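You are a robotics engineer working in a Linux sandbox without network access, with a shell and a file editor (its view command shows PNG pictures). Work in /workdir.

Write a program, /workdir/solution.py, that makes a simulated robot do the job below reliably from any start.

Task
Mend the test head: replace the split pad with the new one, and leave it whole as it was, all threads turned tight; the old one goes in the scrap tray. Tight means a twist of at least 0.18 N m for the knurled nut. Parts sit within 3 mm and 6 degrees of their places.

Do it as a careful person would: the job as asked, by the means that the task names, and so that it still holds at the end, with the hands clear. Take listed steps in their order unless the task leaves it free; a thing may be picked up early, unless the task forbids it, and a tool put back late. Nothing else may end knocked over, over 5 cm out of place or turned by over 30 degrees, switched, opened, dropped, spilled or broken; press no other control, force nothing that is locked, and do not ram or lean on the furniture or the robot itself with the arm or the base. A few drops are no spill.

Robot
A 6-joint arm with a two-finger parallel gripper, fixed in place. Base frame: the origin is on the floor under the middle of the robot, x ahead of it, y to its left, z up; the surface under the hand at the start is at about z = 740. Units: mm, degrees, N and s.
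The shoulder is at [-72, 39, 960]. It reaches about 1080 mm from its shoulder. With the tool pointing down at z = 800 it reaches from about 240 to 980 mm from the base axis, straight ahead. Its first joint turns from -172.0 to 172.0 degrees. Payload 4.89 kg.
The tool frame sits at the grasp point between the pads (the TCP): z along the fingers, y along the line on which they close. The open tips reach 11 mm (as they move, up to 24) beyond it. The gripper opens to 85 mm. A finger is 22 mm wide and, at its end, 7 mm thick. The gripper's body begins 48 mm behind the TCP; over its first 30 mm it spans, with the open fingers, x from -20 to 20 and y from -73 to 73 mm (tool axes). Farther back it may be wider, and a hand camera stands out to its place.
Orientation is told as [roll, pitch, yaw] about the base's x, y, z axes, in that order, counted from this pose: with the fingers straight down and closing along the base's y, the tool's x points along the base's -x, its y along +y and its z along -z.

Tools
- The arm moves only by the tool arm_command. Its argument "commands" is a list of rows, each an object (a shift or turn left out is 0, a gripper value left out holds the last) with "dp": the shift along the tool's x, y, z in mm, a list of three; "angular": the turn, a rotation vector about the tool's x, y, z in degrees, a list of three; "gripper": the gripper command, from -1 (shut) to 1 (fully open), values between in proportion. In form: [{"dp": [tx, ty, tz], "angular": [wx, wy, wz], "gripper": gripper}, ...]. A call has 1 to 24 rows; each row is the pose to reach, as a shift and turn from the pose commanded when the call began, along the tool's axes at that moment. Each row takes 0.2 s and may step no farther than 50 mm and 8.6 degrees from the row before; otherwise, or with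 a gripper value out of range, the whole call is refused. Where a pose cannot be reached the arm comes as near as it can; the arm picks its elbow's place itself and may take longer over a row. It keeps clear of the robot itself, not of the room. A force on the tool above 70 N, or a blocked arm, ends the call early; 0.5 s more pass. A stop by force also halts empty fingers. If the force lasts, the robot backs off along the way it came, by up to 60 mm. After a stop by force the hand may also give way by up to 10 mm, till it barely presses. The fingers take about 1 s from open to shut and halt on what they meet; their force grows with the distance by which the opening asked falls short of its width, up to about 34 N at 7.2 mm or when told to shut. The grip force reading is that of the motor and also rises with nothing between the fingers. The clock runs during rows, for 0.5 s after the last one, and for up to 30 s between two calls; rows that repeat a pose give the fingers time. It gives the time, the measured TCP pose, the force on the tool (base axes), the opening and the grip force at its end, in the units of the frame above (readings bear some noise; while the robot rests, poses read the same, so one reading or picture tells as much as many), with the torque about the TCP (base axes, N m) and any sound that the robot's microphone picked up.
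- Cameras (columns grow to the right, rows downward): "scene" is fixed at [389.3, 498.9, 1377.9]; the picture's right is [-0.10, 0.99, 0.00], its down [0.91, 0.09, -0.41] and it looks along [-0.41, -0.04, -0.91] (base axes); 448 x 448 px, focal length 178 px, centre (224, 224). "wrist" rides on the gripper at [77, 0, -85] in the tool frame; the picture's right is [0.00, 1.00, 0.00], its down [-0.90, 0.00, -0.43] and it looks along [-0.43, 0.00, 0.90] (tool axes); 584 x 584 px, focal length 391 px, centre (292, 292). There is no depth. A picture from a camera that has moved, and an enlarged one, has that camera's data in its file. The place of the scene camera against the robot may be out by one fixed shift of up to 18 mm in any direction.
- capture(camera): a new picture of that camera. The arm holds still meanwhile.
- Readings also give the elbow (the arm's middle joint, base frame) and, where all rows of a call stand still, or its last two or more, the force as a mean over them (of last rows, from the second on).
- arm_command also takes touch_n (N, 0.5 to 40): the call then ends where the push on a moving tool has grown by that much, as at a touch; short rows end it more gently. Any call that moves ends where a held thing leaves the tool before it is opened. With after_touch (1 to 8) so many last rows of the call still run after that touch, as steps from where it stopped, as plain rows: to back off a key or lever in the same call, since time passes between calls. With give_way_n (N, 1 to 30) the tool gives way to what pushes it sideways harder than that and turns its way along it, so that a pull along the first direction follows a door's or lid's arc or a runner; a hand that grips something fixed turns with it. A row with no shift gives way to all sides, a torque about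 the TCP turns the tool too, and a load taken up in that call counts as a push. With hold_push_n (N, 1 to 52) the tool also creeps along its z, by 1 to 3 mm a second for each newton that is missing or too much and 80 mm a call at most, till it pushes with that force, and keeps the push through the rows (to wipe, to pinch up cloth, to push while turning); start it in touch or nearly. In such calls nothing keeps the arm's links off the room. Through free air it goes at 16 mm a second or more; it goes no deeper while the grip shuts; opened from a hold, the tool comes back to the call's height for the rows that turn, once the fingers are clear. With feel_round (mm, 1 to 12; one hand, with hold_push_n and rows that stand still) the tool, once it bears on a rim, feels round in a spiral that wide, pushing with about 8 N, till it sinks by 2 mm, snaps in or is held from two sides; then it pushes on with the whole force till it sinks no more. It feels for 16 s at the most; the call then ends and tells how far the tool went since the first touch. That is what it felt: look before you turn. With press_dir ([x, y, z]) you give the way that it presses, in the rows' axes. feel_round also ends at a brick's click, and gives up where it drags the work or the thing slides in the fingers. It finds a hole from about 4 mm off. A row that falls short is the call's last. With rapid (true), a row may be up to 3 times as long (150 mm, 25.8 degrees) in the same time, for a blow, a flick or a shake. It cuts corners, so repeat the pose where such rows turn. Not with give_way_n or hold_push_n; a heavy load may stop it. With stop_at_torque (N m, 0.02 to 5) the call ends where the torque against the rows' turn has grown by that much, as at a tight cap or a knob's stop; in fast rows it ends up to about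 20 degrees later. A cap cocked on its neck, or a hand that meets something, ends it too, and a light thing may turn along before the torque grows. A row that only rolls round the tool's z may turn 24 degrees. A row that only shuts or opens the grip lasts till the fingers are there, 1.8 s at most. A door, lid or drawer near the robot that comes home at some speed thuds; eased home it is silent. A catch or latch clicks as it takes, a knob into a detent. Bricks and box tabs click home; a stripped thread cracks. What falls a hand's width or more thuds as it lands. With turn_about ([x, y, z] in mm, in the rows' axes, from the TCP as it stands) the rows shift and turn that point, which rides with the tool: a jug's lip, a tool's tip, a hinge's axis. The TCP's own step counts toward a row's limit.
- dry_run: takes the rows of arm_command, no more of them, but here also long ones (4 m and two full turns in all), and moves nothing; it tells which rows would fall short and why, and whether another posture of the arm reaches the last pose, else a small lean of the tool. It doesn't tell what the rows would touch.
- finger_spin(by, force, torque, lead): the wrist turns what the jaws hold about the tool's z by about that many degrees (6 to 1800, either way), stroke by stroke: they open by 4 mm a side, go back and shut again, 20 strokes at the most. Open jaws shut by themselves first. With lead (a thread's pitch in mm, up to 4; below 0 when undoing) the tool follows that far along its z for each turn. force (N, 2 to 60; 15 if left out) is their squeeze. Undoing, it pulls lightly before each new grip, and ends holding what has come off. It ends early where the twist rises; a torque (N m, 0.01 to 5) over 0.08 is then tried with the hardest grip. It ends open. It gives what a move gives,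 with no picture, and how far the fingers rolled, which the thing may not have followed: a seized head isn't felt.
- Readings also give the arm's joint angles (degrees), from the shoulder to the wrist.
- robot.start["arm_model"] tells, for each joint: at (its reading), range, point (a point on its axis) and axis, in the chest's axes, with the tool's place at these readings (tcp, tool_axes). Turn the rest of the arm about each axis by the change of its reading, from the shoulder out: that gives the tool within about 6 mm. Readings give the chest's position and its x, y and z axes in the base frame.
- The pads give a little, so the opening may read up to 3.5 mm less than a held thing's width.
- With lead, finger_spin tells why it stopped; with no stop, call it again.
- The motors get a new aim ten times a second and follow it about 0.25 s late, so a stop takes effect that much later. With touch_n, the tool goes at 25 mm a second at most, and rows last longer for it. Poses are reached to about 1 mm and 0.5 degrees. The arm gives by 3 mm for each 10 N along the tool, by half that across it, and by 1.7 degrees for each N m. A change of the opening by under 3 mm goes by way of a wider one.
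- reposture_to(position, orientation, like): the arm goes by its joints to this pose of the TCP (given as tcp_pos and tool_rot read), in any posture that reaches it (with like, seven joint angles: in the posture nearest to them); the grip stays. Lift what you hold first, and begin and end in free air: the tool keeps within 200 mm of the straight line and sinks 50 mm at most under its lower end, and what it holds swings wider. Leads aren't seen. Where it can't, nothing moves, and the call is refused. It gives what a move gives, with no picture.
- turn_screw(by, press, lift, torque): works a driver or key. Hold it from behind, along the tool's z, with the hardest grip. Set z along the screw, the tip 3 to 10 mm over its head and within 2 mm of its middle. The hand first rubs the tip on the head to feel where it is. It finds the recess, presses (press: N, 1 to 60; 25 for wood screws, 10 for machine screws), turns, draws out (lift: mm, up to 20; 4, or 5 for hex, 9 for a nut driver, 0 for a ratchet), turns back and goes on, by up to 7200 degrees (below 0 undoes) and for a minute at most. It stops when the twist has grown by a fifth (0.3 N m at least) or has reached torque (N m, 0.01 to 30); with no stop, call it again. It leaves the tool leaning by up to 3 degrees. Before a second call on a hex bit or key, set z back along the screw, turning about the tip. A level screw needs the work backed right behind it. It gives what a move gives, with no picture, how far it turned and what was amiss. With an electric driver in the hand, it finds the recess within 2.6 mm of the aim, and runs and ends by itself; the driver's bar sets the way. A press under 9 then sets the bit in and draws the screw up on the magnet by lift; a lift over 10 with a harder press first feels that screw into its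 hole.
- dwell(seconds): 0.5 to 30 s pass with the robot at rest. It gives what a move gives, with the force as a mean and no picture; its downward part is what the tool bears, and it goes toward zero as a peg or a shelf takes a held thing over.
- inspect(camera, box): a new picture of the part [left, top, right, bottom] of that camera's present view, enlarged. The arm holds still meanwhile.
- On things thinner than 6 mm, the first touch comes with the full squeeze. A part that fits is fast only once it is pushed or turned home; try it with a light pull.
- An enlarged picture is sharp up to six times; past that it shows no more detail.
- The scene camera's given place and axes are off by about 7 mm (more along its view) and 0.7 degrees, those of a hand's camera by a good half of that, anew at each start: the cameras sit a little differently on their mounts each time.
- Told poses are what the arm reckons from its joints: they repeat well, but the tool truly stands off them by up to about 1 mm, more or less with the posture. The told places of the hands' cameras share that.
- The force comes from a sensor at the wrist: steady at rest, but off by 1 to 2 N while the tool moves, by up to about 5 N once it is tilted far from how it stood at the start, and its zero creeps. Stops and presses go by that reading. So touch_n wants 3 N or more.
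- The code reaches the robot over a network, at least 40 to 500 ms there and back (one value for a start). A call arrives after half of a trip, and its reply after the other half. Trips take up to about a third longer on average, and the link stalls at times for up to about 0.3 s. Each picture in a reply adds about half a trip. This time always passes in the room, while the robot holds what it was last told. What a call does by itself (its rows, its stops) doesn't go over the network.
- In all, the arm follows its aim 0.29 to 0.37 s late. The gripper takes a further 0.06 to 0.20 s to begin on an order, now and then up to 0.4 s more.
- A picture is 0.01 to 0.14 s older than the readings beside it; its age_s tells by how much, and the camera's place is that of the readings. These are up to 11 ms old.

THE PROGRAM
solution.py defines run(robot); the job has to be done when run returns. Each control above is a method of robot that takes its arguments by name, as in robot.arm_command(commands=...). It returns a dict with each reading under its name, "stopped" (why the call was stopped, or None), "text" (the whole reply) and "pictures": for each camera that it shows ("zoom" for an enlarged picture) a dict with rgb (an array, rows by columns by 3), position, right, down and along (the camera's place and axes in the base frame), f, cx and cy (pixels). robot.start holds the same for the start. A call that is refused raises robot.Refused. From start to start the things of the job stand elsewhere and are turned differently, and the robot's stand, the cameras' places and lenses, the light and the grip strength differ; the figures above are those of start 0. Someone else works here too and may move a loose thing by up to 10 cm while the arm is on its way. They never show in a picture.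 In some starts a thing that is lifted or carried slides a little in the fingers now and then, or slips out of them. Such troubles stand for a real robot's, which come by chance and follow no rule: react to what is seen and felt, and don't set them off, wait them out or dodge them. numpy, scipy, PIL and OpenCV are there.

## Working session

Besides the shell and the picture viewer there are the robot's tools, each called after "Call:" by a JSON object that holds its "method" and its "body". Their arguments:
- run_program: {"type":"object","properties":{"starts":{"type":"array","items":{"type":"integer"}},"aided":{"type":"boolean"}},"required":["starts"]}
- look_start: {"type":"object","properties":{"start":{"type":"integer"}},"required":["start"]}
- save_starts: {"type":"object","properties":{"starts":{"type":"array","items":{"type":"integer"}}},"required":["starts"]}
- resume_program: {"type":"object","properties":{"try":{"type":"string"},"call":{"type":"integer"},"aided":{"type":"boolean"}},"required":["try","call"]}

Start 0 reads:
time_s: 0.0
tcp_pos: [79.7, 533.8, 1048.9]
tool_rot: [0.0, 0.0, 0.0]
force: [0.0, 0.0, 0.0]
torque: [0.0, 0.0, 0.0]
opening: 85.0
grip_force: 0.1
joint angles: [73.4, 4.9, 0.0, 98.8, 103.6, 90.0, 73.4]
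elbow: [64.0, 37.0, 1383.2]
chest position: [0.1, -0.0, 960.1]
chest axes: [[1.0, -0.0002, 0.0], [0.0002, 1.0, 0.0], [0.0, 0.0, 1.0]]
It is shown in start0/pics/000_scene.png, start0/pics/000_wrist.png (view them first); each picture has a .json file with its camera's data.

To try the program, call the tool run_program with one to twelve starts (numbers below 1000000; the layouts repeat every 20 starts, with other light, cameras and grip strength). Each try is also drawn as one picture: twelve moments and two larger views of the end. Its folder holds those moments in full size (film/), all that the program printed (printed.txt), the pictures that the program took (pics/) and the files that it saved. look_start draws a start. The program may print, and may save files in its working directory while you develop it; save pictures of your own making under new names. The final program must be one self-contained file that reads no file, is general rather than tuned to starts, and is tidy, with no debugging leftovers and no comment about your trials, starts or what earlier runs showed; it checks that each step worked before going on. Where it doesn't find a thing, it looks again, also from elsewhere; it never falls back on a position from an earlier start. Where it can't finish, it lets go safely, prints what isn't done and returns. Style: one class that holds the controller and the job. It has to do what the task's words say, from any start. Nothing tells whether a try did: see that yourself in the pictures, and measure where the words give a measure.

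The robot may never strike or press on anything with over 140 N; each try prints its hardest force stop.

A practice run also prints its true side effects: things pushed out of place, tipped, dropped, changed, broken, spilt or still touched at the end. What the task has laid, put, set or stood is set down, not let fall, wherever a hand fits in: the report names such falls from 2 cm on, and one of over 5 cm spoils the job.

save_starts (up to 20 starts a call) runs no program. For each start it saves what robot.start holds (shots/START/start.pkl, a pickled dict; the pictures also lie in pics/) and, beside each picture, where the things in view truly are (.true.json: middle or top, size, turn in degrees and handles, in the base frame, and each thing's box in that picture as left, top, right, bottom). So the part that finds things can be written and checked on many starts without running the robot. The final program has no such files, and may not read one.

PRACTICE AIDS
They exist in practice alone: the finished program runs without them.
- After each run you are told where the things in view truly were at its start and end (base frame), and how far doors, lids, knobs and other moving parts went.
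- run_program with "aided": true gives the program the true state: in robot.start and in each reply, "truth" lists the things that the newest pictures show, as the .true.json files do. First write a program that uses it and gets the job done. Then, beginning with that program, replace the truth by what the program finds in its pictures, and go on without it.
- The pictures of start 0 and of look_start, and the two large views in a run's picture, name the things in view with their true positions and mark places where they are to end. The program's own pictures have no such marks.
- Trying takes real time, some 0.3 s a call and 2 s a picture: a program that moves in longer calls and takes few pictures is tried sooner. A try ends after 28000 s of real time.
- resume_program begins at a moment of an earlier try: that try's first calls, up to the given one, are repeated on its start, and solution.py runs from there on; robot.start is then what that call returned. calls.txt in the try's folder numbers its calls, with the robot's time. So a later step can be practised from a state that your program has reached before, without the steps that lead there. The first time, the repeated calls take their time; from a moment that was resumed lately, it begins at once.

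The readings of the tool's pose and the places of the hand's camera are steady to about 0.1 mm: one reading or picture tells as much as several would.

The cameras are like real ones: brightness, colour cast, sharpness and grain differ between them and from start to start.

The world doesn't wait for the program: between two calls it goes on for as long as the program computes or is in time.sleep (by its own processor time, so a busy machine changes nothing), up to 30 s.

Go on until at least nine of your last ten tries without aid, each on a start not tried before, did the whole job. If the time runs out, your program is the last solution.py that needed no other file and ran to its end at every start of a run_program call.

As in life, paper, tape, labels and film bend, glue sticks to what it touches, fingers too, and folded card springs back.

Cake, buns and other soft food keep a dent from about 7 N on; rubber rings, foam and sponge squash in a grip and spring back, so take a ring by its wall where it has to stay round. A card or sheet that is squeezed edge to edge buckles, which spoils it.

```bash
cd /workdir; ls -laR . | head -50; cat start0/pics/*.json; nproc; free -g
```

```text
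.:
total 16
drwxr-xr-x  4 agent agent 4096 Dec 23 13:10 .
drwxr-xr-x 22 root  root  4096 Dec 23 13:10 ..
drwxr-xr-x  2 agent agent 4096 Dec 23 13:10 pics
drwxr-xr-x  3 agent agent 4096 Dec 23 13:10 start0

./pics:
total 8
drwxr-xr-x 2 agent agent 4096 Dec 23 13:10 .
drwxr-xr-x 4 agent agent 4096 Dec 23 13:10 ..

./start0:
total 12
drwxr-xr-x 3 agent agent 4096 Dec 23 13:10 .
drwxr-xr-x 4 agent agent 4096 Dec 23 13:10 ..
drwxr-xr-x 2 agent agent 4096 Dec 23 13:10 pics

./start0/pics:
total 744
drwxr-xr-x 2 agent agent   4096 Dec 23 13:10 .
drwxr-xr-x 3 agent agent   4096 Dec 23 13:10 ..
-rw-r--r-- 1 agent agent    196 Jan  1  1970 000_scene.json
-rw-r--r-- 1 agent agent 284454 Jan  1  1970 000_scene.png
-rw-r--r-- 1 agent agent    192 Jan  1  1970 000_wrist.json
-rw-r--r-- 1 agent agent 455664 Jan  1  1970 000_wrist.png
{"position": [389.3, 498.9, 1377.9], "right": [-0.1018, 0.9948, 0.0], "down": [0.9071, 0.0928, -0.4106], "along": [-0.4085, -0.0418, -0.9118], "f": 178.1, "cx": 224.0, "cy": 224.0, "age_s": 0.107}{"position": [1.6, 533.8, 1132.6], "right": [0.0005, 1.0, -0.0011], "down": [0.9023, 0.0001, 0.4311], "along": [0.4311, -0.0012, -0.9024], "f": 391.2, "cx": 292.0, "cy": 292.0, "age_s": 0.037}2
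               total        used        free      shared  buff/cache   available
Mem:               3           0           3           0           0           3
Swap:              0           0           0
```

View /workdir/start0/pics/000_scene.png

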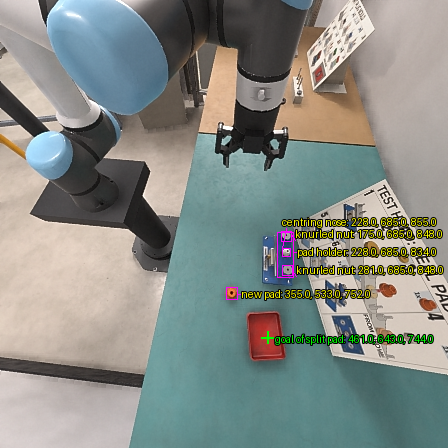

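View /workdir/start0/pics/000_wrist.png

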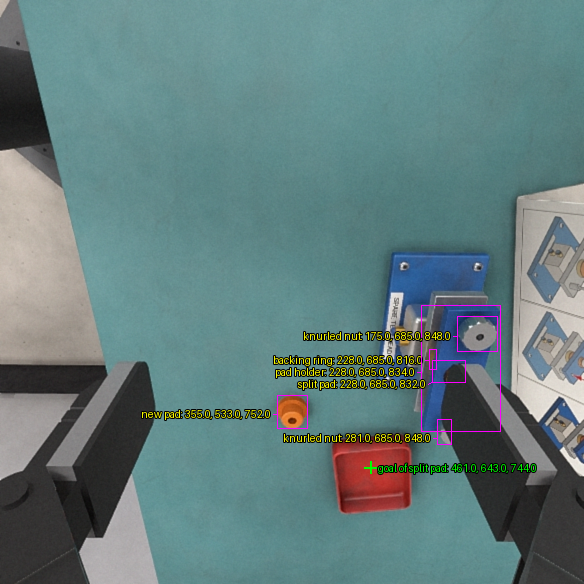

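Call:
{"method": "save_starts", "body": {"starts": [0,1,2,3,4,5,6,7,8,9,10,11,12,13,14,15,16,17,18,19]}}

```text
shots/0: start.pkl, pics/000_scene.true.json, pics/000_wrist.true.json
shots/1: start.pkl, pics/000_scene.true.json, pics/000_wrist.true.json
shots/2: start.pkl, pics/000_scene.true.json, pics/000_wrist.true.json
shots/3: start.pkl, pics/000_scene.true.json, pics/000_wrist.true.json
shots/4: start.pkl, pics/000_scene.true.json, pics/000_wrist.true.json
shots/5: start.pkl, pics/000_scene.true.json, pics/000_wrist.true.json
shots/6: start.pkl, pics/000_scene.true.json, pics/000_wrist.true.json
shots/7: start.pkl, pics/000_scene.true.json, pics/000_wrist.true.json
shots/8: start.pkl, pics/000_scene.true.json, pics/000_wrist.true.json
shots/9: start.pkl, pics/000_scene.true.json, pics/000_wrist.true.json
shots/10: start.pkl, pics/000_scene.true.json, pics/000_wrist.true.json
shots/11: start.pkl, pics/000_scene.true.json, pics/000_wrist.true.json
shots/12: start.pkl, pics/000_scene.true.json, pics/000_wrist.true.json
shots/13: start.pkl, pics/000_scene.true.json, pics/000_wrist.true.json
shots/14: start.pkl, pics/000_scene.true.json, pics/000_wrist.true.json
shots/15: start.pkl, pics/000_scene.true.json, pics/000_wrist.true.json
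shots/16: start.pkl, pics/000_scene.true.json, pics/000_wrist.true.json
shots/17: start.pkl, pics/000_scene.true.json, pics/000_wrist.true.json
shots/18: start.pkl, pics/000_scene.true.json, pics/000_wrist.true.json
shots/19: start.pkl, pics/000_scene.true.json, pics/000_wrist.true.json
```

Call:
{"method": "look_start", "body": {"start": 1}}

```text
time_s: 0.0
tcp_pos: [395.4, 354.8, 1092.9]
tool_rot: [0.0, 0.0, 0.0]
force: [0.0, 0.0, 0.0]
torque: [0.0, 0.0, 0.0]
opening: 85.1
grip_force: 0.1
joint angles: [30.7, -2.6, 0.0, 99.9, 97.3, 90.0, 30.7]
elbow: [39.9, -4.1, 1385.0]
chest position: [0.1, 0.1, 960.0]
chest axes: [[1.0, -0.0002, 0.0], [0.0002, 1.0, 0.0], [0.0, 0.0, 1.0]]
pictures: runs/002_start1/pics/000_scene.png, runs/002_start1/pics/000_wrist.png
```

```bash
cd /workdir; cat shots/0/pics/000_scene.true.json; echo; cat shots/0/pics/000_wrist.true.json; echo; python3 -c "
import pickle
d=pickle.load(open('shots/0/start.pkl','rb'))
for k,v in d.items():
    if k!='pictures': print(k,v)
for k,v in d['pictures'].items(): print(k,{a:(b if a!='rgb' else b.shape) for a,b in v.items()})
"; python3 -c "import cv2,scipy,numpy,sys;print(cv2.__version__,scipy.__version__,numpy.__version__,sys.version)"; pip list 2>/dev/null
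```

```text
{"time_s": 0.0, "things": [{"name": "backing ring", "centre": [228.0, 685.0, 816.0], "size": [38.0, 38.0, 8.0], "yaw": 0.0, "tilt": 0, "foot_top_z": [812.0, 820.0]}, {"name": "new pad", "centre": [355.0, 533.0, 752.0], "size": [38.0, 38.0, 25.0], "yaw": -57.0, "tilt": 0, "foot_top_z": [740.0, 765.0], "box": [226, 287, 237, 299]}, {"name": "pad holder", "centre": [228.0, 685.0, 834.0], "size": [136.0, 44.0, 10.0], "yaw": 0.0, "tilt": 0, "foot_top_z": [829.0, 839.0], "box": [277, 232, 293, 277]}, {"name": "centring nose", "centre": [228.0, 685.0, 855.0], "size": [21.0, 21.0, 18.0], "yaw": 0.0, "tilt": 0, "foot_top_z": [846.0, 864.0], "box": [282, 248, 290, 256]}, {"name": "knurled nut", "centre": [175.0, 685.0, 848.0], "size": [28.0, 28.0, 18.0], "yaw": 0.0, "tilt": 0, "foot_top_z": [839.0, 857.0], "box": [281, 231, 291, 241]}, {"name": "knurled nut", "centre": [281.0, 685.0, 848.0], "size": [28.0, 28.0, 18.0], "yaw": 0.0, "tilt": 0, "foot_top_z": [839.0, 857.0], "box": [282, 265, 292, 275]}, {"name": "split pad", "centre": [228.0, 685.0, 832.0], "size": [38.0, 38.0, 25.0], "yaw": 0.0, "tilt": 0, "foot_top_z": [820.0, 845.0]}, {"name": "scrap", "top": [461.0, 643.0, 744.0], "size": [114.0, 94.0], "yaw": -172.0}]}
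{"time_s": 0.0, "things": [{"name": "backing ring", "centre": [228.0, 685.0, 816.0], "size": [38.0, 38.0, 8.0], "yaw": 0.0, "tilt": 0, "foot_top_z": [812.0, 820.0], "box": [429, 349, 436, 369]}, {"name": "new pad", "centre": [355.0, 533.0, 752.0], "size": [38.0, 38.0, 25.0], "yaw": -57.0, "tilt": 0, "foot_top_z": [740.0, 765.0], "box": [277, 395, 307, 428]}, {"name": "pad holder", "centre": [228.0, 685.0, 834.0], "size": [136.0, 44.0, 10.0], "yaw": 0.0, "tilt": 0, "foot_top_z": [829.0, 839.0], "box": [421, 305, 500, 431]}, {"name": "centring nose", "centre": [228.0, 685.0, 855.0], "size": [21.0, 21.0, 18.0], "yaw": 0.0, "tilt": 0, "foot_top_z": [846.0, 864.0]}, {"name": "knurled nut", "centre": [175.0, 685.0, 848.0], "size": [28.0, 28.0, 18.0], "yaw": 0.0, "tilt": 0, "foot_top_z": [839.0, 857.0], "box": [457, 316, 497, 351]}, {"name": "knurled nut", "centre": [281.0, 685.0, 848.0], "size": [28.0, 28.0, 18.0], "yaw": 0.0, "tilt": 0, "foot_top_z": [839.0, 857.0], "box": [437, 419, 451, 444]}, {"name": "split pad", "centre": [228.0, 685.0, 832.0], "size": [38.0, 38.0, 25.0], "yaw": 0.0, "tilt": 0, "foot_top_z": [820.0, 845.0], "box": [432, 360, 465, 382]}, {"name": "scrap", "top": [461.0, 643.0, 744.0], "size": [114.0, 94.0], "yaw": -172.0}]}
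stopped None
text time_s: 0.0
tcp_pos: [79.7, 533.8, 1048.9]
tool_rot: [0.0, 0.0, 0.0]
force: [0.0, 0.0, 0.0]
torque: [0.0, 0.0, 0.0]
opening: 85.0
grip_force: 0.1
joint angles: [73.4, 4.9, 0.0, 98.8, 103.6, 90.0, 73.4]
elbow: [64.0, 37.0, 1383.2]
chest position: [0.1, -0.0, 960.1]
chest axes: [[1.0, -0.0002, 0.0], [0.0002, 1.0, 0.0], [0.0, 0.0, 1.0]]
time_s 0.0
tcp_pos [79.7, 533.8, 1048.9]
tool_rot [0.0, 0.0, 0.0]
force [0.0, 0.0, 0.0]
torque [0.0, 0.0, 0.0]
opening 85.0
grip_force 0.1
joint angles [73.4, 4.9, 0.0, 98.8, 103.6, 90.0, 73.4]
elbow [64.0, 37.0, 1383.2]
chest position [0.1, -0.0, 960.1]
chest axes [[1.0, -0.0002, 0.0], [0.0002, 1.0, 0.0], [0.0, 0.0, 1.0]]
arm_model {'at': [73.36, 4.89, 0.0, 98.76, 103.63, 90.01, 73.38], 'range': [[-170.0, 170.0], [-95.0, 112.0], [0.0, 0.0], [2.0, 164.0], [-66.0, 273.0], [-170.0, 170.0], [-175.0, 175.0]], 'point': [[60.0, 0.0, 0.0], [-72.2, 39.5, 0.0], [-72.2, 39.5, 0.0], [63.7, 36.7, 423.5], [172.7, 401.7, 330.9], [51.1, 438.1, 330.9], [79.7, 533.8, 230.9]], 'axis': [[0.0, 0.0, 1.0], [-0.9581, 0.2863, 0.0], [0.0, 0.0, 0.0], [-0.9581, 0.2863, 0.0], [0.9581, -0.2863, 0.0], [-0.2863, -0.9581, 0.0005], [0.0001, -0.0005, -1.0]], 'slides': [False, False, False, False, False, False, False], 'tcp': [79.7, 533.8, 88.8], 'tool_axes': [[-1.0, 0.0004, -0.0001], [0.0004, 1.0, -0.0005], [0.0001, -0.0005, -1.0]]}
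scene {'position': array([ 389.3,  498.9, 1377.9]), 'right': array([-0.1018,  0.9948,  0.    ]), 'down': array([ 0.9071,  0.0928, -0.4106]), 'along': array([-0.4085, -0.0418, -0.9118]), 'f': 178.1, 'cx': 224.0, 'cy': 224.0, 'age_s': 0.107, 'rgb': (448, 448, 3)}
wrist {'position': array([   1.6,  533.8, 1132.6]), 'right': array([ 5.0e-04,  1.0e+00, -1.1e-03]), 'down': array([9.023e-01, 1.000e-04, 4.311e-01]), 'along': array([ 0.4311, -0.0012, -0.9024]), 'f': 391.2, 'cx': 292.0, 'cy': 292.0, 'age_s': 0.037, 'rgb': (584, 584, 3)}
4.12.0 1.16.1 2.3.5 3.13.15 (main, Aug  5 2026, 12:25:43) [GCC 15.3.0]
```

View /workdir/runs/002_start1/pics/000_scene.png

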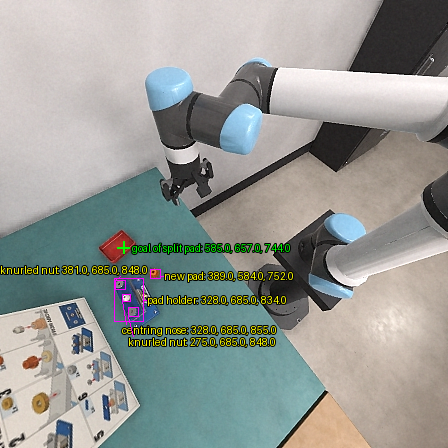

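View /workdir/runs/002_start1/pics/000_wrist.png

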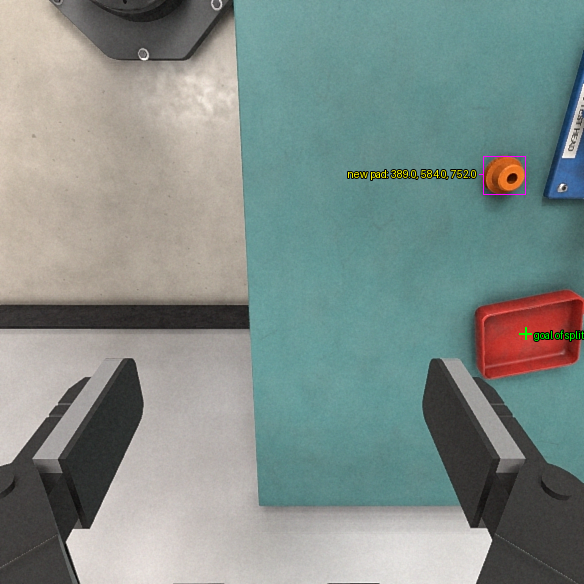

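```bash
cd /workdir; cat > tab.py <<'E'
import json,pickle,numpy as np
from PIL import Image
ims=[];iw=[]
for s in range(20):
    d=pickle.load(open(f'shots/{s}/start.pkl','rb'))
    t=json.load(open(f'shots/{s}/pics/000_scene.true.json'))
    print(s,d['tcp_pos'],d['tool_rot'],d['joint angles'],d['chest position'],d['pictures']['scene']['position'],d['pictures']['scene']['f'],d['pictures']['wrist']['f'])
    print('    ',' | '.join(f"{x['name'][:7]} {[int(v) for v in x.get('centre',x.get('top'))]} {[int(v) for v in x['size']]} {int(x['yaw'])}" for x in t['things']))
    ims.append(d['pictures']['scene']['rgb']);iw.append(d['pictures']['wrist']['rgb'])
print([i.shape for i in ims],[i.shape for i in iw])
import cv2
ims=[cv2.resize(i,(400,400)) for i in ims];iw=[cv2.resize(i,(400,400)) for i in iw]
Image.fromarray(np.vstack([np.hstack(ims[i*5:i*5+5]) for i in range(4)])).save('m_scene.png')
Image.fromarray(np.vstack([np.hstack(iw[i*5:i*5+5]) for i in range(4)])).save('m_wrist.png')
E
python3 tab.py
```

```text
0 [79.7, 533.8, 1048.9] [0.0, 0.0, 0.0] [73.4, 4.9, 0.0, 98.8, 103.6, 90.0, 73.4] [0.1, -0.0, 960.1] [ 389.3  498.9 1377.9] 178.1 391.2
     backing [228, 685, 816] [38, 38, 8] 0 | new pad [355, 533, 752] [38, 38, 25] -57 | pad hol [228, 685, 834] [136, 44, 10] 0 | centrin [228, 685, 855] [21, 21, 18] 0 | knurled [175, 685, 848] [28, 28, 18] 0 | knurled [281, 685, 848] [28, 28, 18] 0 | split p [228, 685, 832] [38, 38, 25] 0 | scrap [461, 643, 744] [114, 94] -172
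1 [395.4, 354.8, 1092.9] [0.0, 0.0, 0.0] [30.7, -2.6, 0.0, 99.9, 97.3, 90.0, 30.7] [0.1, 0.1, 960.0] [  60.3  492.5 1538.9] 193.3 391.2
     new pad [389, 584, 752] [38, 38, 25] -18 | pad hol [328, 685, 834] [136, 44, 10] 0 | centrin [328, 685, 855] [21, 21, 18] 0 | knurled [275, 685, 848] [28, 28, 18] 0 | knurled [381, 685, 848] [28, 28, 18] 0 | scrap [585, 657, 744] [114, 94] 103
2 [115.2, 504.6, 1045.0] [0.0, 0.0, 0.0] [68.4, 1.3, 0.0, 103.1, 104.5, 90.0, 68.5] [-0.1, -0.1, 960.0] [ 391.4  645.8 1377.4] 179.0 391.2
     new pad [624, 470, 752] [38, 38, 25] 176 | pad hol [378, 635, 834] [136, 44, 10] 0 | centrin [378, 635, 855] [21, 21, 18] 0 | knurled [325, 635, 848] [28, 28, 18] 0 | knurled [431, 635, 848] [28, 28, 18] 0 | split p [378, 635, 832] [38, 38, 25] 0 | scrap [547, 674, 744] [114, 94] -44
3 [-67.0, 511.5, 1145.3] [-0.1, 0.0, 0.0] [89.2, 2.4, 0.0, 87.2, 89.5, 90.0, 89.2] [0.0, -0.1, 959.9] [ 389.1  646.9 1538.2] 172.1 391.2
     new pad [465, 478, 752] [38, 38, 25] -133 | pad hol [278, 535, 834] [136, 44, 10] 0 | centrin [278, 535, 855] [21, 21, 18] 0 | knurled [225, 535, 848] [28, 28, 18] 0 | knurled [331, 535, 848] [28, 28, 18] 0 | split p [278, 535, 832] [38, 38, 25] 0 | scrap [498, 595, 744] [114, 94] 0
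4 [429.8, 184.3, 1044.4] [-0.1, 0.0, 0.1] [7.6, -12.3, 0.0, 115.4, 103.0, 90.1, 7.6] [0.0, 0.0, 960.2] [ 233.5  642.6 1380.6] 203.8 391.2
     new pad [302, 495, 752] [38, 38, 25] 90 | pad hol [328, 635, 834] [136, 44, 10] 0 | centrin [328, 635, 855] [21, 21, 18] 0 | knurled [275, 635, 848] [28, 28, 18] 0 | knurled [381, 635, 848] [28, 28, 18] 0 | split p [328, 635, 832] [38, 38, 25] 0 | scrap [522, 570, 744] [114, 94] 71
5 [273.2, 479.2, 1064.3] [0.0, 0.0, -0.1] [51.2, 3.2, 0.0, 98.3, 101.4, 90.0, 51.3] [0.0, 0.1, 959.9] [ 392.4 -631.9 1384.4] 176.9 391.2
     backing [328, 635, 816] [38, 38, 8] 0 | new pad [470, 524, 752] [38, 38, 25] -93 | pad hol [328, 635, 834] [136, 44, 10] 0 | centrin [328, 635, 855] [21, 21, 18] 0 | knurled [275, 635, 848] [28, 28, 18] 0 | knurled [381, 635, 848] [28, 28, 18] 0 | split p [328, 635, 832] [38, 38, 25] 0 | scrap [479, 669, 744] [114, 94] 82 | scrap t [479, 669, 753] [120, 100, 26] 82
6 [169.8, 404.6, 1105.1] [0.0, 0.0, 0.1] [56.2, -12.7, 0.0, 106.7, 94.0, 90.0, 56.1] [0.0, 0.2, 960.0] [  55.6 -624.6 1404. ] 192.2 391.2
     backing [278, 735, 816] [38, 38, 8] 0 | new pad [461, 695, 752] [38, 38, 25] 50 | pad hol [278, 735, 834] [136, 44, 10] 0 | scrap [498, 795, 744] [114, 94] 0
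7 [150.4, 450.1, 1099.6] [0.1, 0.0, 0.0] [61.7, -6.9, 0.0, 102.8, 96.0, 90.0, 61.7] [0.0, 0.0, 959.9] [ 219.7 -630.7 1384.2] 172.4 391.2
     backing [328, 735, 816] [38, 38, 8] 0 | new pad [362, 539, 752] [38, 38, 25] -152 | pad hol [328, 735, 834] [136, 44, 10] 0 | centrin [328, 735, 855] [21, 21, 18] 0 | knurled [275, 735, 848] [28, 28, 18] 0 | knurled [381, 735, 848] [28, 28, 18] 0 | split p [328, 735, 832] [38, 38, 25] 0 | scrap [548, 795, 744] [114, 94] 0
8 [196.8, 477.3, 1076.1] [0.0, 0.0, 0.0] [58.4, -1.1, 0.0, 100.9, 99.8, 90.0, 58.4] [-0.0, 0.1, 960.1] [ 408.7 -625.9 1396.3] 185.0 391.2
     backing [378, 685, 816] [38, 38, 8] 0 | new pad [253, 791, 752] [38, 38, 25] -2 | pad hol [378, 685, 834] [136, 44, 10] 0 | centrin [378, 685, 855] [21, 21, 18] 0 | knurled [325, 685, 848] [28, 28, 18] 0 | split p [378, 685, 832] [38, 38, 25] 0
9 [349.8, 306.0, 1096.5] [0.0, 0.0, 0.0] [28.0, -12.4, 0.0, 107.7, 95.4, 90.0, 28.0] [0.1, 0.1, 960.0] [ 226.5  492.8 1377.5] 182.7 391.2
     new pad [446, 554, 752] [38, 38, 25] -120 | pad hol [328, 685, 834] [136, 44, 10] 0 | centrin [328, 685, 855] [21, 21, 18] 0 | knurled [275, 685, 848] [28, 28, 18] 0 | knurled [381, 685, 848] [28, 28, 18] 0 | split p [328, 685, 832] [38, 38, 25] 0 | scrap [567, 607, 744] [114, 94] 167
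10 [123.0, 526.9, 1057.8] [0.0, 0.0, 0.0] [68.6, 4.1, 0.0, 98.2, 102.4, 90.0, 68.6] [-0.0, -0.1, 960.0] [ 394.   641.6 1377.7] 204.8 391.2
     backing [178, 685, 816] [38, 38, 8] 0 | new pad [179, 771, 752] [38, 38, 25] 24 | pad hol [178, 685, 834] [136, 44, 10] 0 | centrin [178, 685, 855] [21, 21, 18] 0 | knurled [125, 685, 848] [28, 28, 18] 0 | knurled [231, 685, 848] [28, 28, 18] 0 | split p [178, 685, 832] [38, 38, 25] 0 | scrap [410, 643, 744] [114, 94] -130 | scrap t [410, 643, 753] [120, 100, 26] -130
11 [444.7, 258.2, 1080.2] [0.1, -0.1, -0.1] [17.0, -6.0, 0.0, 104.9, 99.0, 89.9, 17.1] [-0.2, -0.1, 959.9] [ 403.   643.3 1536.7] 201.2 391.2
     new pad [363, 869, 752] [38, 38, 25] 79 | pad hol [278, 685, 834] [136, 44, 10] 0 | centrin [278, 685, 855] [21, 21, 18] 0 | knurled [225, 685, 848] [28, 28, 18] 0 | knurled [331, 685, 848] [28, 28, 18] 0 | scrap [455, 628, 744] [114, 94] 97
12 [448.2, 363.3, 1117.3] [-0.1, 0.0, 0.0] [28.5, 3.2, 0.0, 90.5, 93.7, 90.1, 28.6] [-0.0, -0.1, 959.9] [  66.3  498.9 1381.3] 218.7 391.2
     new pad [267, 797, 752] [38, 38, 25] 172 | pad hol [228, 685, 834] [136, 44, 10] 0 | centrin [228, 685, 855] [21, 21, 18] 0 | knurled [175, 685, 848] [28, 28, 18] 0 | knurled [281, 685, 848] [28, 28, 18] 0 | split p [228, 685, 832] [38, 38, 25] 0 | scrap [391, 724, 744] [114, 94] -8
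13 [-73.9, 580.0, 1127.2] [0.0, 0.0, -0.1] [90.0, 11.9, 0.0, 79.0, 91.0, 90.0, 90.0] [-0.0, -0.1, 960.0] [ 386.3  507.8 1380.9] 155.0 391.2
     new pad [456, 621, 752] [38, 38, 25] 61 | pad hol [278, 685, 834] [136, 44, 10] 0 | centrin [278, 685, 855] [21, 21, 18] 0 | knurled [225, 685, 848] [28, 28, 18] 0 | knurled [331, 685, 848] [28, 28, 18] 0 | split p [278, 685, 832] [38, 38, 25] 0 | scrap [498, 745, 744] [114, 94] 0
14 [307.2, 519.6, 1106.8] [0.0, 0.0, 0.0] [51.1, 9.3, 0.0, 85.2, 94.5, 90.0, 51.1] [-0.1, 0.2, 959.9] [  53.9 -627.6 1388.9] 189.8 391.2
     backing [328, 685, 816] [38, 38, 8] 0 | new pad [367, 527, 752] [38, 38, 25] -126 | pad hol [328, 685, 834] [136, 44, 10] 0 | centrin [328, 685, 855] [21, 21, 18] 0 | knurled [275, 685, 848] [28, 28, 18] 0 | knurled [381, 685, 848] [28, 28, 18] 0 | split p [328, 685, 832] [38, 38, 25] 0 | scrap [538, 706, 744] [114, 94] 85
15 [-134.5, 587.0, 1060.3] [0.0, 0.0, 0.0] [95.8, 16.1, 0.0, 83.6, 99.7, 90.0, 95.8] [-0.0, 0.1, 960.2] [ 217.4 -478.3 1387.2] 181.6 391.2
     new pad [445, 383, 752] [38, 38, 25] 67 | pad hol [278, 535, 834] [136, 44, 10] 0 | centrin [278, 535, 855] [21, 21, 18] 0 | knurled [225, 535, 848] [28, 28, 18] 0 | knurled [331, 535, 848] [28, 28, 18] 0 | split p [278, 535, 832] [38, 38, 25] 0 | scrap [498, 595, 744] [114, 94] 0
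16 [138.6, 449.8, 1143.3] [0.0, 0.0, 0.0] [63.0, -7.5, 0.0, 97.0, 89.5, 90.0, 63.0] [-0.1, -0.1, 960.1] [ 218.9  638.  1378.6] 154.3 391.2
     backing [328, 685, 816] [38, 38, 8] 0 | new pad [418, 556, 752] [38, 38, 25] -123 | pad hol [328, 685, 834] [136, 44, 10] 0 | centrin [328, 685, 855] [21, 21, 18] 0 | knurled [275, 685, 848] [28, 28, 18] 0 | knurled [381, 685, 848] [28, 28, 18] 0 | split p [328, 685, 832] [38, 38, 25] 0 | scrap [484, 704, 744] [114, 94] 74
17 [260.2, 544.4, 1048.5] [-0.1, 0.0, 0.0] [56.5, 11.1, 0.0, 91.6, 102.7, 90.0, 56.5] [-0.1, 0.2, 960.0] [ 227.  -634.  1542.3] 169.5 391.2
     new pad [383, 404, 752] [38, 38, 25] 73 | pad hol [278, 585, 834] [136, 44, 10] 0 | centrin [278, 585, 855] [21, 21, 18] 0 | knurled [225, 585, 848] [28, 28, 18] 0 | knurled [331, 585, 848] [28, 28, 18] 0 | split p [278, 585, 832] [38, 38, 25] 0 | scrap [448, 628, 744] [114, 94] -83 | scrap t [448, 628, 753] [120, 100, 26] -83 | leaflet [284, 891, 873] [420, 193, 265] -6
18 [475.1, 392.1, 1096.5] [0.0, 0.0, 0.0] [29.8, 8.8, 0.0, 87.2, 96.0, 90.0, 29.8] [-0.1, -0.0, 960.0] [ 225.1  507.3 1537.1] 172.9 391.2
     new pad [428, 552, 752] [38, 38, 25] -127 | pad hol [378, 685, 834] [136, 44, 10] 0 | knurled [325, 685, 848] [28, 28, 18] 0 | knurled [431, 685, 848] [28, 28, 18] 0 | scrap [598, 745, 744] [114, 94] 0
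19 [10.2, 519.2, 1103.6] [0.0, 0.0, -0.1] [80.6, 1.9, 0.0, 93.9, 95.8, 90.0, 80.7] [-0.1, -0.1, 960.1] [ 217.1 -624.1 1399.2] 205.7 391.2
     new pad [427, 573, 752] [38, 38, 25] 46 | pad hol [378, 685, 834] [136, 44, 10] 0 | centrin [378, 685, 855] [21, 21, 18] 0 | knurled [325, 685, 848] [28, 28, 18] 0 | knurled [431, 685, 848] [28, 28, 18] 0 | split p [378, 685, 832] [38, 38, 25] 0 | scrap [577, 619, 744] [114, 94] 163
[(448, 448, 3), (448, 448, 3), (448, 448, 3), (448, 448, 3), (448, 448, 3), (448, 448, 3), (448, 448, 3), (448, 448, 3), (448, 448, 3), (448, 448, 3), (448, 448, 3), (448, 448, 3), (448, 448, 3), (448, 448, 3), (448, 448, 3), (448, 448, 3), (448, 448, 3), (448, 448, 3), (448, 448, 3), (448, 448, 3)] [(584, 584, 3), (584, 584, 3), (584, 584, 3), (584, 584, 3), (584, 584, 3), (584, 584, 3), (584, 584, 3), (584, 584, 3), (584, 584, 3), (584, 584, 3), (584, 584, 3), (584, 584, 3), (584, 584, 3), (584, 584, 3), (584, 584, 3), (584, 584, 3), (584, 584, 3), (584, 584, 3), (584, 584, 3), (584, 584, 3)]
```

View /workdir/m_scene.png

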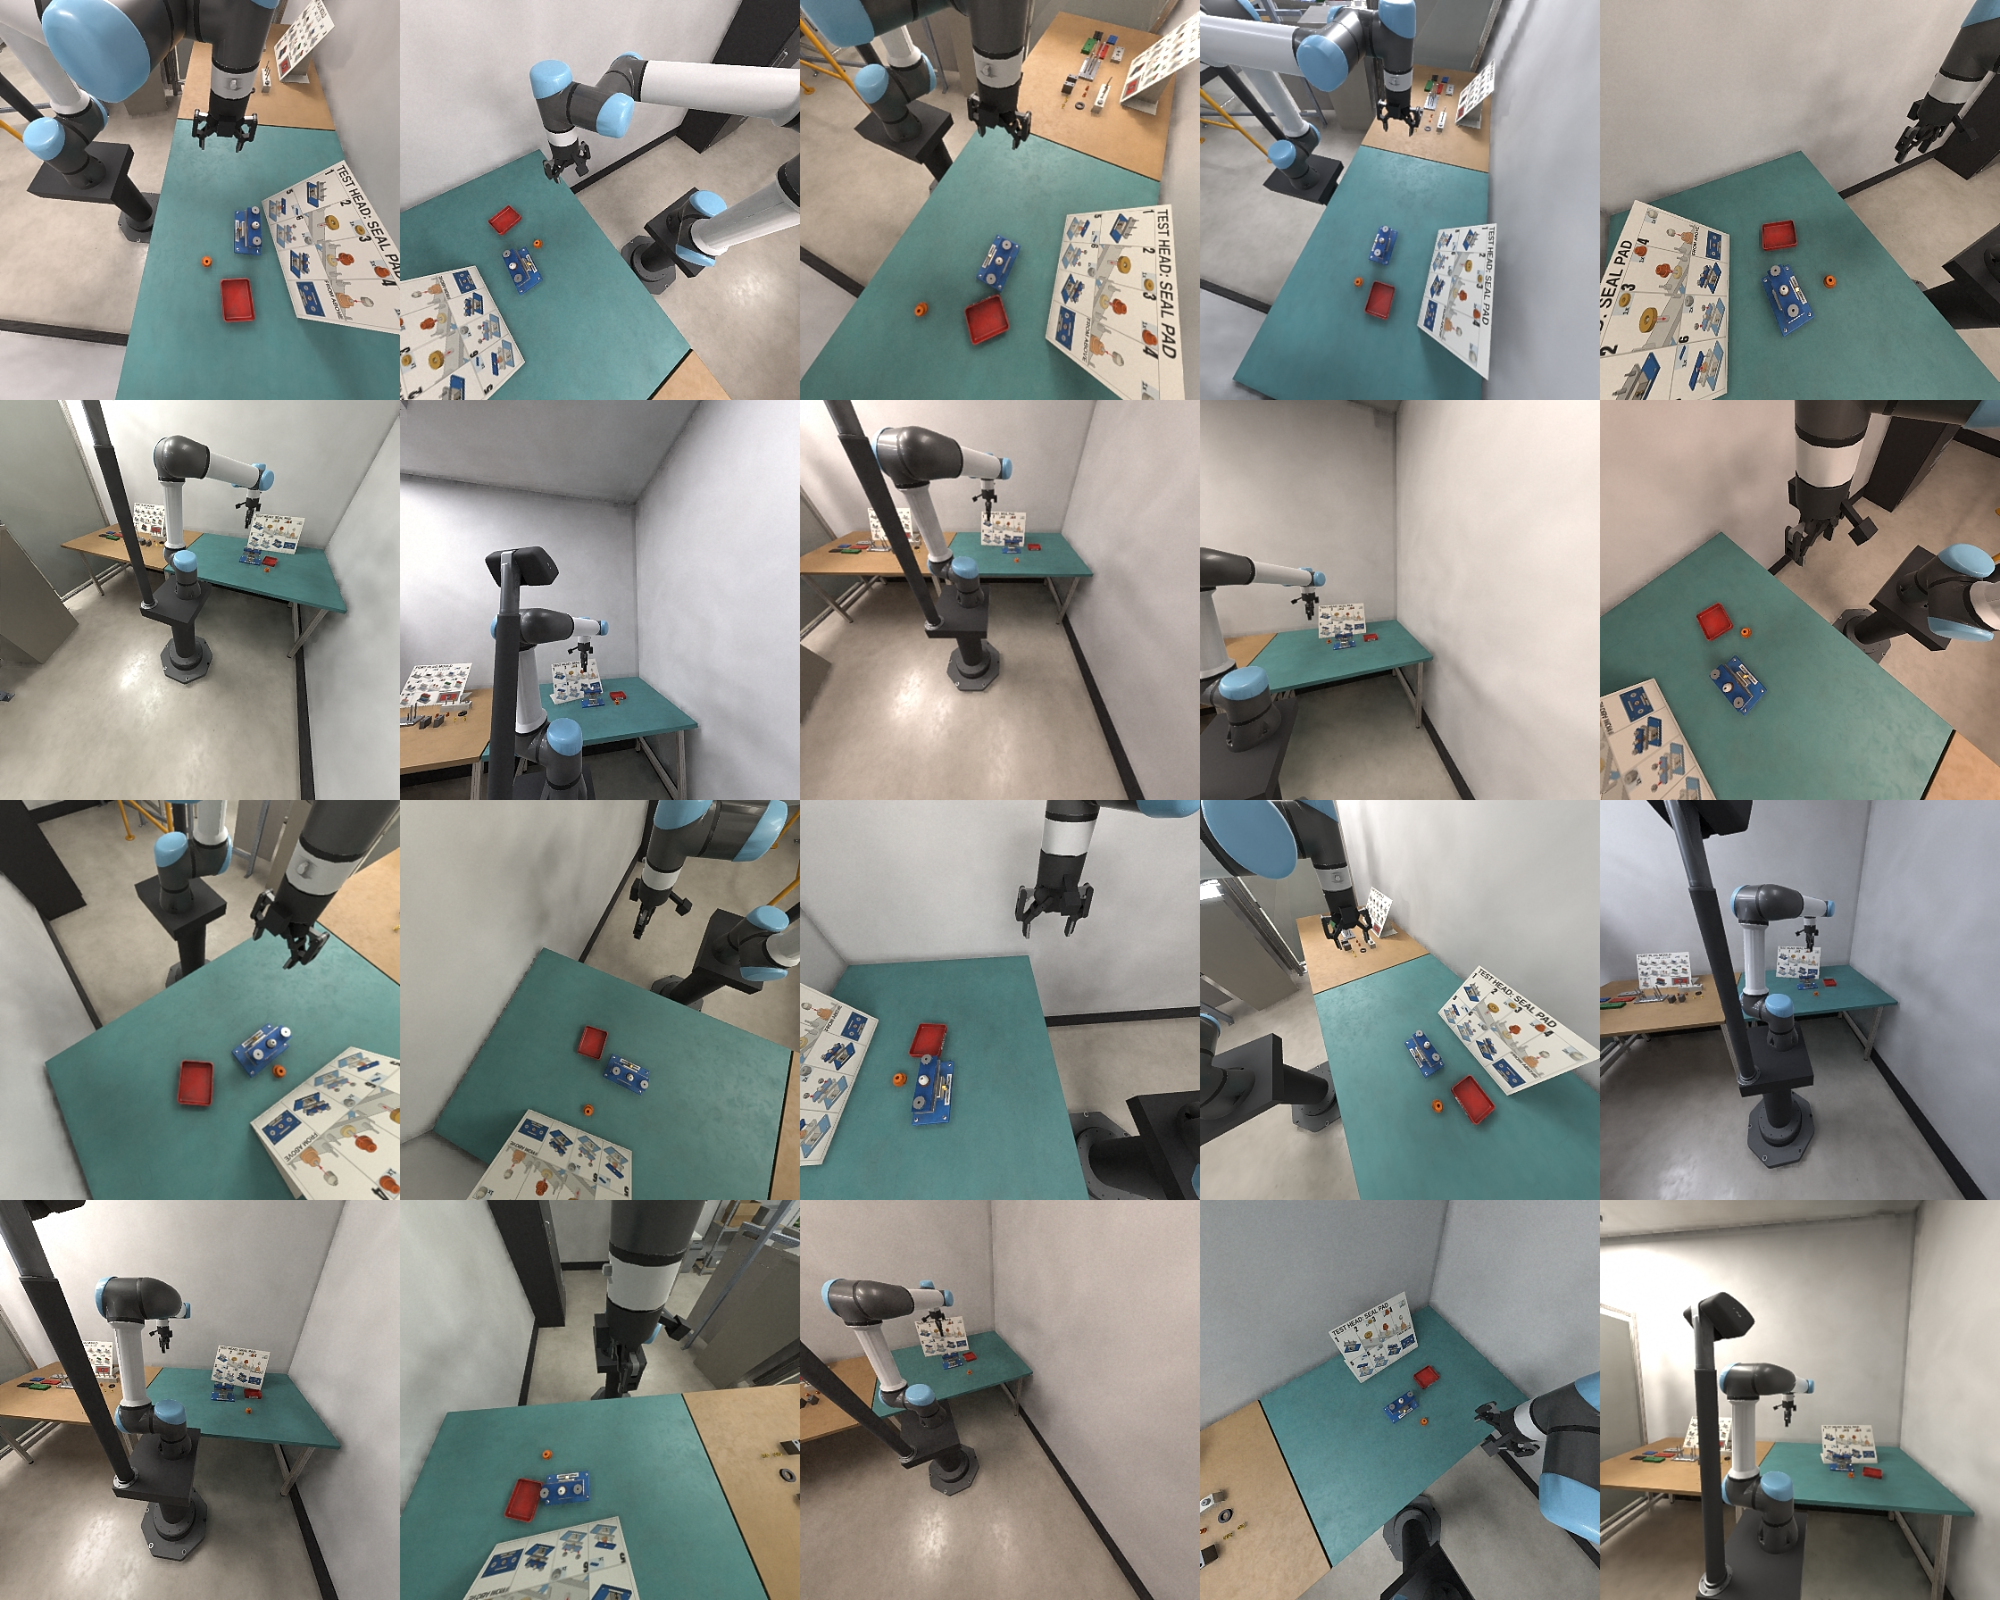

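```bash
cd /workdir; cat > base.py <<'E'
import numpy as np, cv2, time
from scipy.spatial.transform import Rotation as Rot
from PIL import Image
R0=np.diag([-1.,1.,-1.])
def rot(roll=0,pitch=0,yaw=0):
    return Rot.from_euler('xyz',[roll,pitch,yaw],degrees=True).as_matrix()@R0
class B:
    def __init__(s,robot):
        s.r=robot; s.last=robot.start
        s.p=np.array(robot.start['tcp_pos'],float); s.R=rot(*robot.start['tool_rot'])
    def go(s,p=None,R=None,g=None,step=45,ang=8,hold=0,**kw):
        p=s.p if p is None else np.array(p,float); R=s.R if R is None else R
        while True:
            dp=s.R.T@(p-s.p); rv=Rot.from_matrix(s.R.T@R).as_rotvec(degrees=True)
            n=max(1,int(np.ceil(max(np.linalg.norm(dp)/step,np.linalg.norm(rv)/ang))))
            m=min(n,24-hold)
            rows=[dict(dp=(dp*i/n).tolist(),angular=(rv*i/n).tolist()) for i in range(1,m+1)]
            if g is not None: rows[0]['gripper']=g
            if m==n: rows+= [dict(rows[-1]) for _ in range(hold)]
            o=s.r.arm_command(commands=rows,**kw); s.last=o
            if o['stopped']:
                print('STOP',o['stopped']); s.sync(); return o
            s.p=s.p+s.R@dp*m/n; s.R=s.R@Rot.from_rotvec(rv*m/n,degrees=True).as_matrix()
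            if m==n: return o
    def sync(s):
        s.p=np.array(s.last['tcp_pos'],float); s.R=rot(*s.last['tool_rot'])
    def show(s,tag='',o=None):
        o=o or s.last
        print(tag,'t',o['time_s'],'cmd',np.round(s.p,1),o['tcp_pos'],o['tool_rot'],'F',o['force'],'T',o['torque'],'op',o['opening'],o['grip_force'],o['stopped'])
    def truth(s,name,o=None):
        o=o or s.last
        return [t for t in o['truth'] if t['name']==name]
E
cat > exp1.py <<'E'
def run(robot):
    b=B(robot)
    print(robot.start['truth'])
    H=np.array([228,685,0.])
    o=b.go([228,640,1060],rot(0,-35,90)); print(o['text'],o.keys(),o['pictures'].keys())
    o=robot.capture(camera='wrist'); print(o['text'],o.keys()); print(o['truth'])
    for box in ([0,0,292,292],[292,0,584,292],[0,150,292,442],[292,150,584,442]):
        o=robot.inspect(camera='wrist',box=box)
    print(o['text'],{k:(v if k!='rgb' else v.shape) for k,v in o['pictures']['zoom'].items()})
    b.go([228,680,930],rot(0,0,90)); b.show()
    robot.capture(camera='wrist')
    b.go([228,590,880],rot(0,-35,90)); b.show()
    robot.capture(camera='wrist')
    b.go([228,570,800],rot(0,-70,90)); b.show()
    robot.capture(camera='wrist')
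    b.go([228,570,950],rot(0,0,90)); b.show()
E
cat base.py exp1.py > solution.py
```

```text
(no output)
```

Call:
{"method": "run_program", "body": {"starts": [0], "aided": true}}

```text
start 0: the program ran to its end; ended at 15 s after 13 calls; force stops 0; side effects: none; picture: runs/003_start0/film.png
truly, at the start (base frame, mm): backing ring middle [228.0, 685.0, 816.0], turned 0.0 degrees; new pad middle [355.0, 533.0, 752.0], turned -57.0 degrees; pad holder middle [228.0, 685.0, 834.0], turned 0.0 degrees; centring nose middle [228.0, 685.0, 855.0], turned 0.0 degrees; knurled nut middle [175.0, 685.0, 848.0], turned 0.0 degrees; knurled nut middle [281.0, 685.0, 848.0], turned 0.0 degrees; split pad middle [228.0, 685.0, 832.0], turned 0.0 degrees; scrap top [461.0, 643.0, 744.0], turned -172.0 degrees
truly, at the end (base frame, mm): backing ring middle [228.0, 685.0, 816.0], turned 0.0 degrees; new pad middle [355.0, 533.0, 752.0], turned -57.0 degrees; pad holder middle [228.0, 685.0, 834.0], turned 0.0 degrees; centring nose middle [228.0, 685.0, 855.0], turned 0.0 degrees; knurled nut middle [175.0, 685.0, 848.0], turned 0.0 degrees; knurled nut middle [281.0, 685.0, 848.0], turned 0.0 degrees; split pad middle [228.0, 685.0, 832.0], turned 0.0 degrees; scrap top [461.0, 643.0, 744.0], turned -172.0 degrees; scrap tray middle [461.0, 643.0, 753.0], turned -172.0 degrees; leaflet middle [270.0, 890.0, 873.0], turned 13.0 degrees
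'chest axes', 'truth', 'pictures']) dict_keys([])
taken dict_keys(['stopped', 'text', 'taken', 'truth', 'pictures'])
[{'name': 'backing ring', 'centre': [228.0, 685.0, 816.0], 'size': [38.0, 38.0, 8.0], 'yaw': 0.0, 'tilt': 0, 'foot_top_z': [812.0, 820.0]}, {'name': 'new pad', 'centre': [355.0, 533.0, 752.0], 'size': [38.0, 38.0, 25.0], 'yaw': -57.0, 'tilt': 0, 'foot_top_z': [740.0, 765.0]}, {'name': 'pad holder', 'centre': [228.0, 685.0, 834.0], 'size': [136.0, 44.0, 10.0], 'yaw': 0.0, 'tilt': 0, 'foot_top_z': [829.0, 839.0]}, {'name': 'centring nose', 'centre': [228.0, 685.0, 855.0], 'size': [21.0, 21.0, 18.0], 'yaw': 0.0, 'tilt': 0, 'foot_top_z': [846.0, 864.0]}, {'name': 'knurled nut', 'centre': [175.0, 685.0, 848.0], 'size': [28.0, 28.0, 18.0], 'yaw': 0.0, 'tilt': 0, 'foot_top_z': [839.0, 857.0]}, {'name': 'knurled nut', 'centre': [281.0, 685.0, 848.0], 'size': [28.0, 28.0, 18.0], 'yaw': 0.0, 'tilt': 0, 'foot_top_z': [839.0, 857.0]}, {'name': 'split pad', 'centre': [228.0, 685.0, 832.0], 'size': [38.0, 38.0, 25.0], 'yaw': 0.0, 'tilt': 0, 'foot_top_z': [820.0, 845.0]}, {'name': 'scrap', 'top': [461.0, 643.0, 744.0], 'size': [114.0, 94.0], 'yaw': -172.0}, {'name': 'leaflet', 'centre': [270.0, 890.0, 873.0], 'size': [420.0, 193.0, 265.0], 'yaw': 13.0, 'tilt': 0, 'foot_top_z': [740.0, 1005.0]}, {'name': 'scrap tray', 'centre': [461.0, 643.0, 753.0], 'size': [120.0, 100.0, 26.0], 'yaw': -172.0, 'tilt': 0, 'foot_top_z': [740.0, 766.0]}]
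2.00 times; it has an f, cx and cy of its own {'position': array([ 226.7,  528.4, 1084.9]), 'right': array([-1.    ,  0.0017, -0.0038]), 'down': array([-0.0025,  0.4939,  0.8695]), 'along': array([ 0.0034,  0.8695, -0.4939]), 'f': 782.4, 'cx': 0.0, 'cy': 284.0, 'age_s': 0.038, 'rgb': (584, 584, 3)}
 t 6.8 cmd [228. 680. 930.] [227.3, 679.6, 930.1] [0.2, 0.2, 90.0] F [0.1, 0.3, 0.6] T [-0.04, 0.02, 0.01] op 85.0 0.1 None
 t 9.1 cmd [228. 590. 880.] [228.3, 589.9, 880.1] [-0.1, -34.8, 90.0] F [0.4, -1.1, -0.6] T [0.2, 0.06, 0.07] op 85.0 0.1 None
STOP stopped in row 5: the arm was blocked (forearm on something outside); the commanded pose is now the measured one
 t 11.6 cmd [227.4 569.8 803.6] [227.4, 569.8, 803.6] [-0.9, -69.0, 90.6] F [-1.0, -2.9, -0.4] T [0.26, -0.08, -0.08] op 85.0 0.2 stopped in row 5: the arm was blocked (forearm on something outside); the commanded pose is now the measured one
 t 14.6 cmd [228. 570. 950.] [228.7, 570.2, 949.7] [0.1, 0.0, 90.1] F [-0.7, -0.7, -0.1] T [0.08, -0.08, -0.01] op 85.0 0.0 None
```

```bash
cd /workdir; ls runs/003_start0 runs/003_start0/*/; cat runs/003_start0/calls.txt; head -c 2500 runs/003_start0/printed.txt | tail -c 1300; python3 -c "
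from PIL import Image
import glob,numpy as np
f=sorted(glob.glob('runs/003_start0/pics/*.png'));print(f)
"
```

```text
runs/003_start0:
calls.txt
film
film.png
pics
printed.txt
solution.py

runs/003_start0/film/:
00_0s.png
01_0s.png
02_7s.png
03_7s.png
04_7s.png
05_7s.png
06_15s.png
07_15s.png
08_15s.png
09_15s.png
10_15s.png
11_15s.png

runs/003_start0/pics/:
000_scene.json
000_scene.png
000_wrist.json
000_wrist.png
002_wrist.json
002_wrist.png
003_zoom.json
003_zoom.png
004_zoom.json
004_zoom.png
005_zoom.json
005_zoom.png
006_zoom.json
006_zoom.png
009_wrist.json
009_wrist.png
011_wrist.json
011_wrist.png
013_wrist.json
013_wrist.png
1 3.2 s arm_command
2 3.4 s capture
3 3.8 s inspect
4 4.1 s inspect
5 4.5 s inspect
6 4.8 s inspect
7 6.8 s arm_command
8 7.1 s capture
9 9.1 s arm_command
10 9.3 s capture
11 11.6 s arm_command
12 11.8 s capture
13 14.6 s arm_command

grip_force: 0.0
joint angles: [56.9, 9.8, 0.0, 106.1, 146.2, 72.0, -28.2]
elbow: [93.9, 64.1, 1379.1]
joints allow a turn about the tool's z of: [200.0, -140.0]
chest position: [0.1, -0.0, 960.1]
chest axes: [[1.0, 0.0, 0.0], [0.0, 1.0, 0.0], [0.0, 0.0, 1.0]] dict_keys(['stopped', 'text', 'time_s', 'tcp_pos', 'tool_rot', 'force', 'torque', 'opening', 'grip_force', 'joint angles', 'elbow', "joints allow a turn about the tool's z of", 'chest position', 'chest axes', 'truth', 'pictures']) dict_keys([])
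taken dict_keys(['stopped', 'text', 'taken', 'truth', 'pictures'])
[{'name': 'backing ring', 'centre': [228.0, 685.0, 816.0], 'size': [38.0, 38.0, 8.0], 'yaw': 0.0, 'tilt': 0, 'foot_top_z': [812.0, 820.0]}, {'name': 'new pad', 'centre': [355.0, 533.0, 752.0], 'size': [38.0, 38.0, 25.0], 'yaw': -57.0, 'tilt': 0, 'foot_top_z': [740.0, 765.0]}, {'name': 'pad holder', 'centre': [228.0, 685.0, 834.0], 'size': [136.0, 44.0, 10.0], 'yaw': 0.0, 'tilt': 0, 'foot_top_z': [829.0, 839.0]}, {'name': 'centring nose', 'centre': [228.0, 685.0, 855.0], 'size': [21.0, 21.0, 18.0], 'yaw': 0.0, 'tilt': 0, 'foot_top_z': [846.0, 864.0]}, {'name': 'knurled nut', 'centre': [175.0, 685.0, 848.0], 'size': [28.0, 28.0, 18.0], 'yaw': 0.0, 'tilt': 0, 'foot_top_z': [839.0, 857.0]}, {'name': 'knurled nut', 'centre['runs/003_start0/pics/000_scene.png', 'runs/003_start0/pics/000_wrist.png', 'runs/003_start0/pics/002_wrist.png', 'runs/003_start0/pics/003_zoom.png', 'runs/003_start0/pics/004_zoom.png', 'runs/003_start0/pics/005_zoom.png', 'runs/003_start0/pics/006_zoom.png', 'runs/003_start0/pics/009_wrist.png', 'runs/003_start0/pics/011_wrist.png', 'runs/003_start0/pics/013_wrist.png']
```

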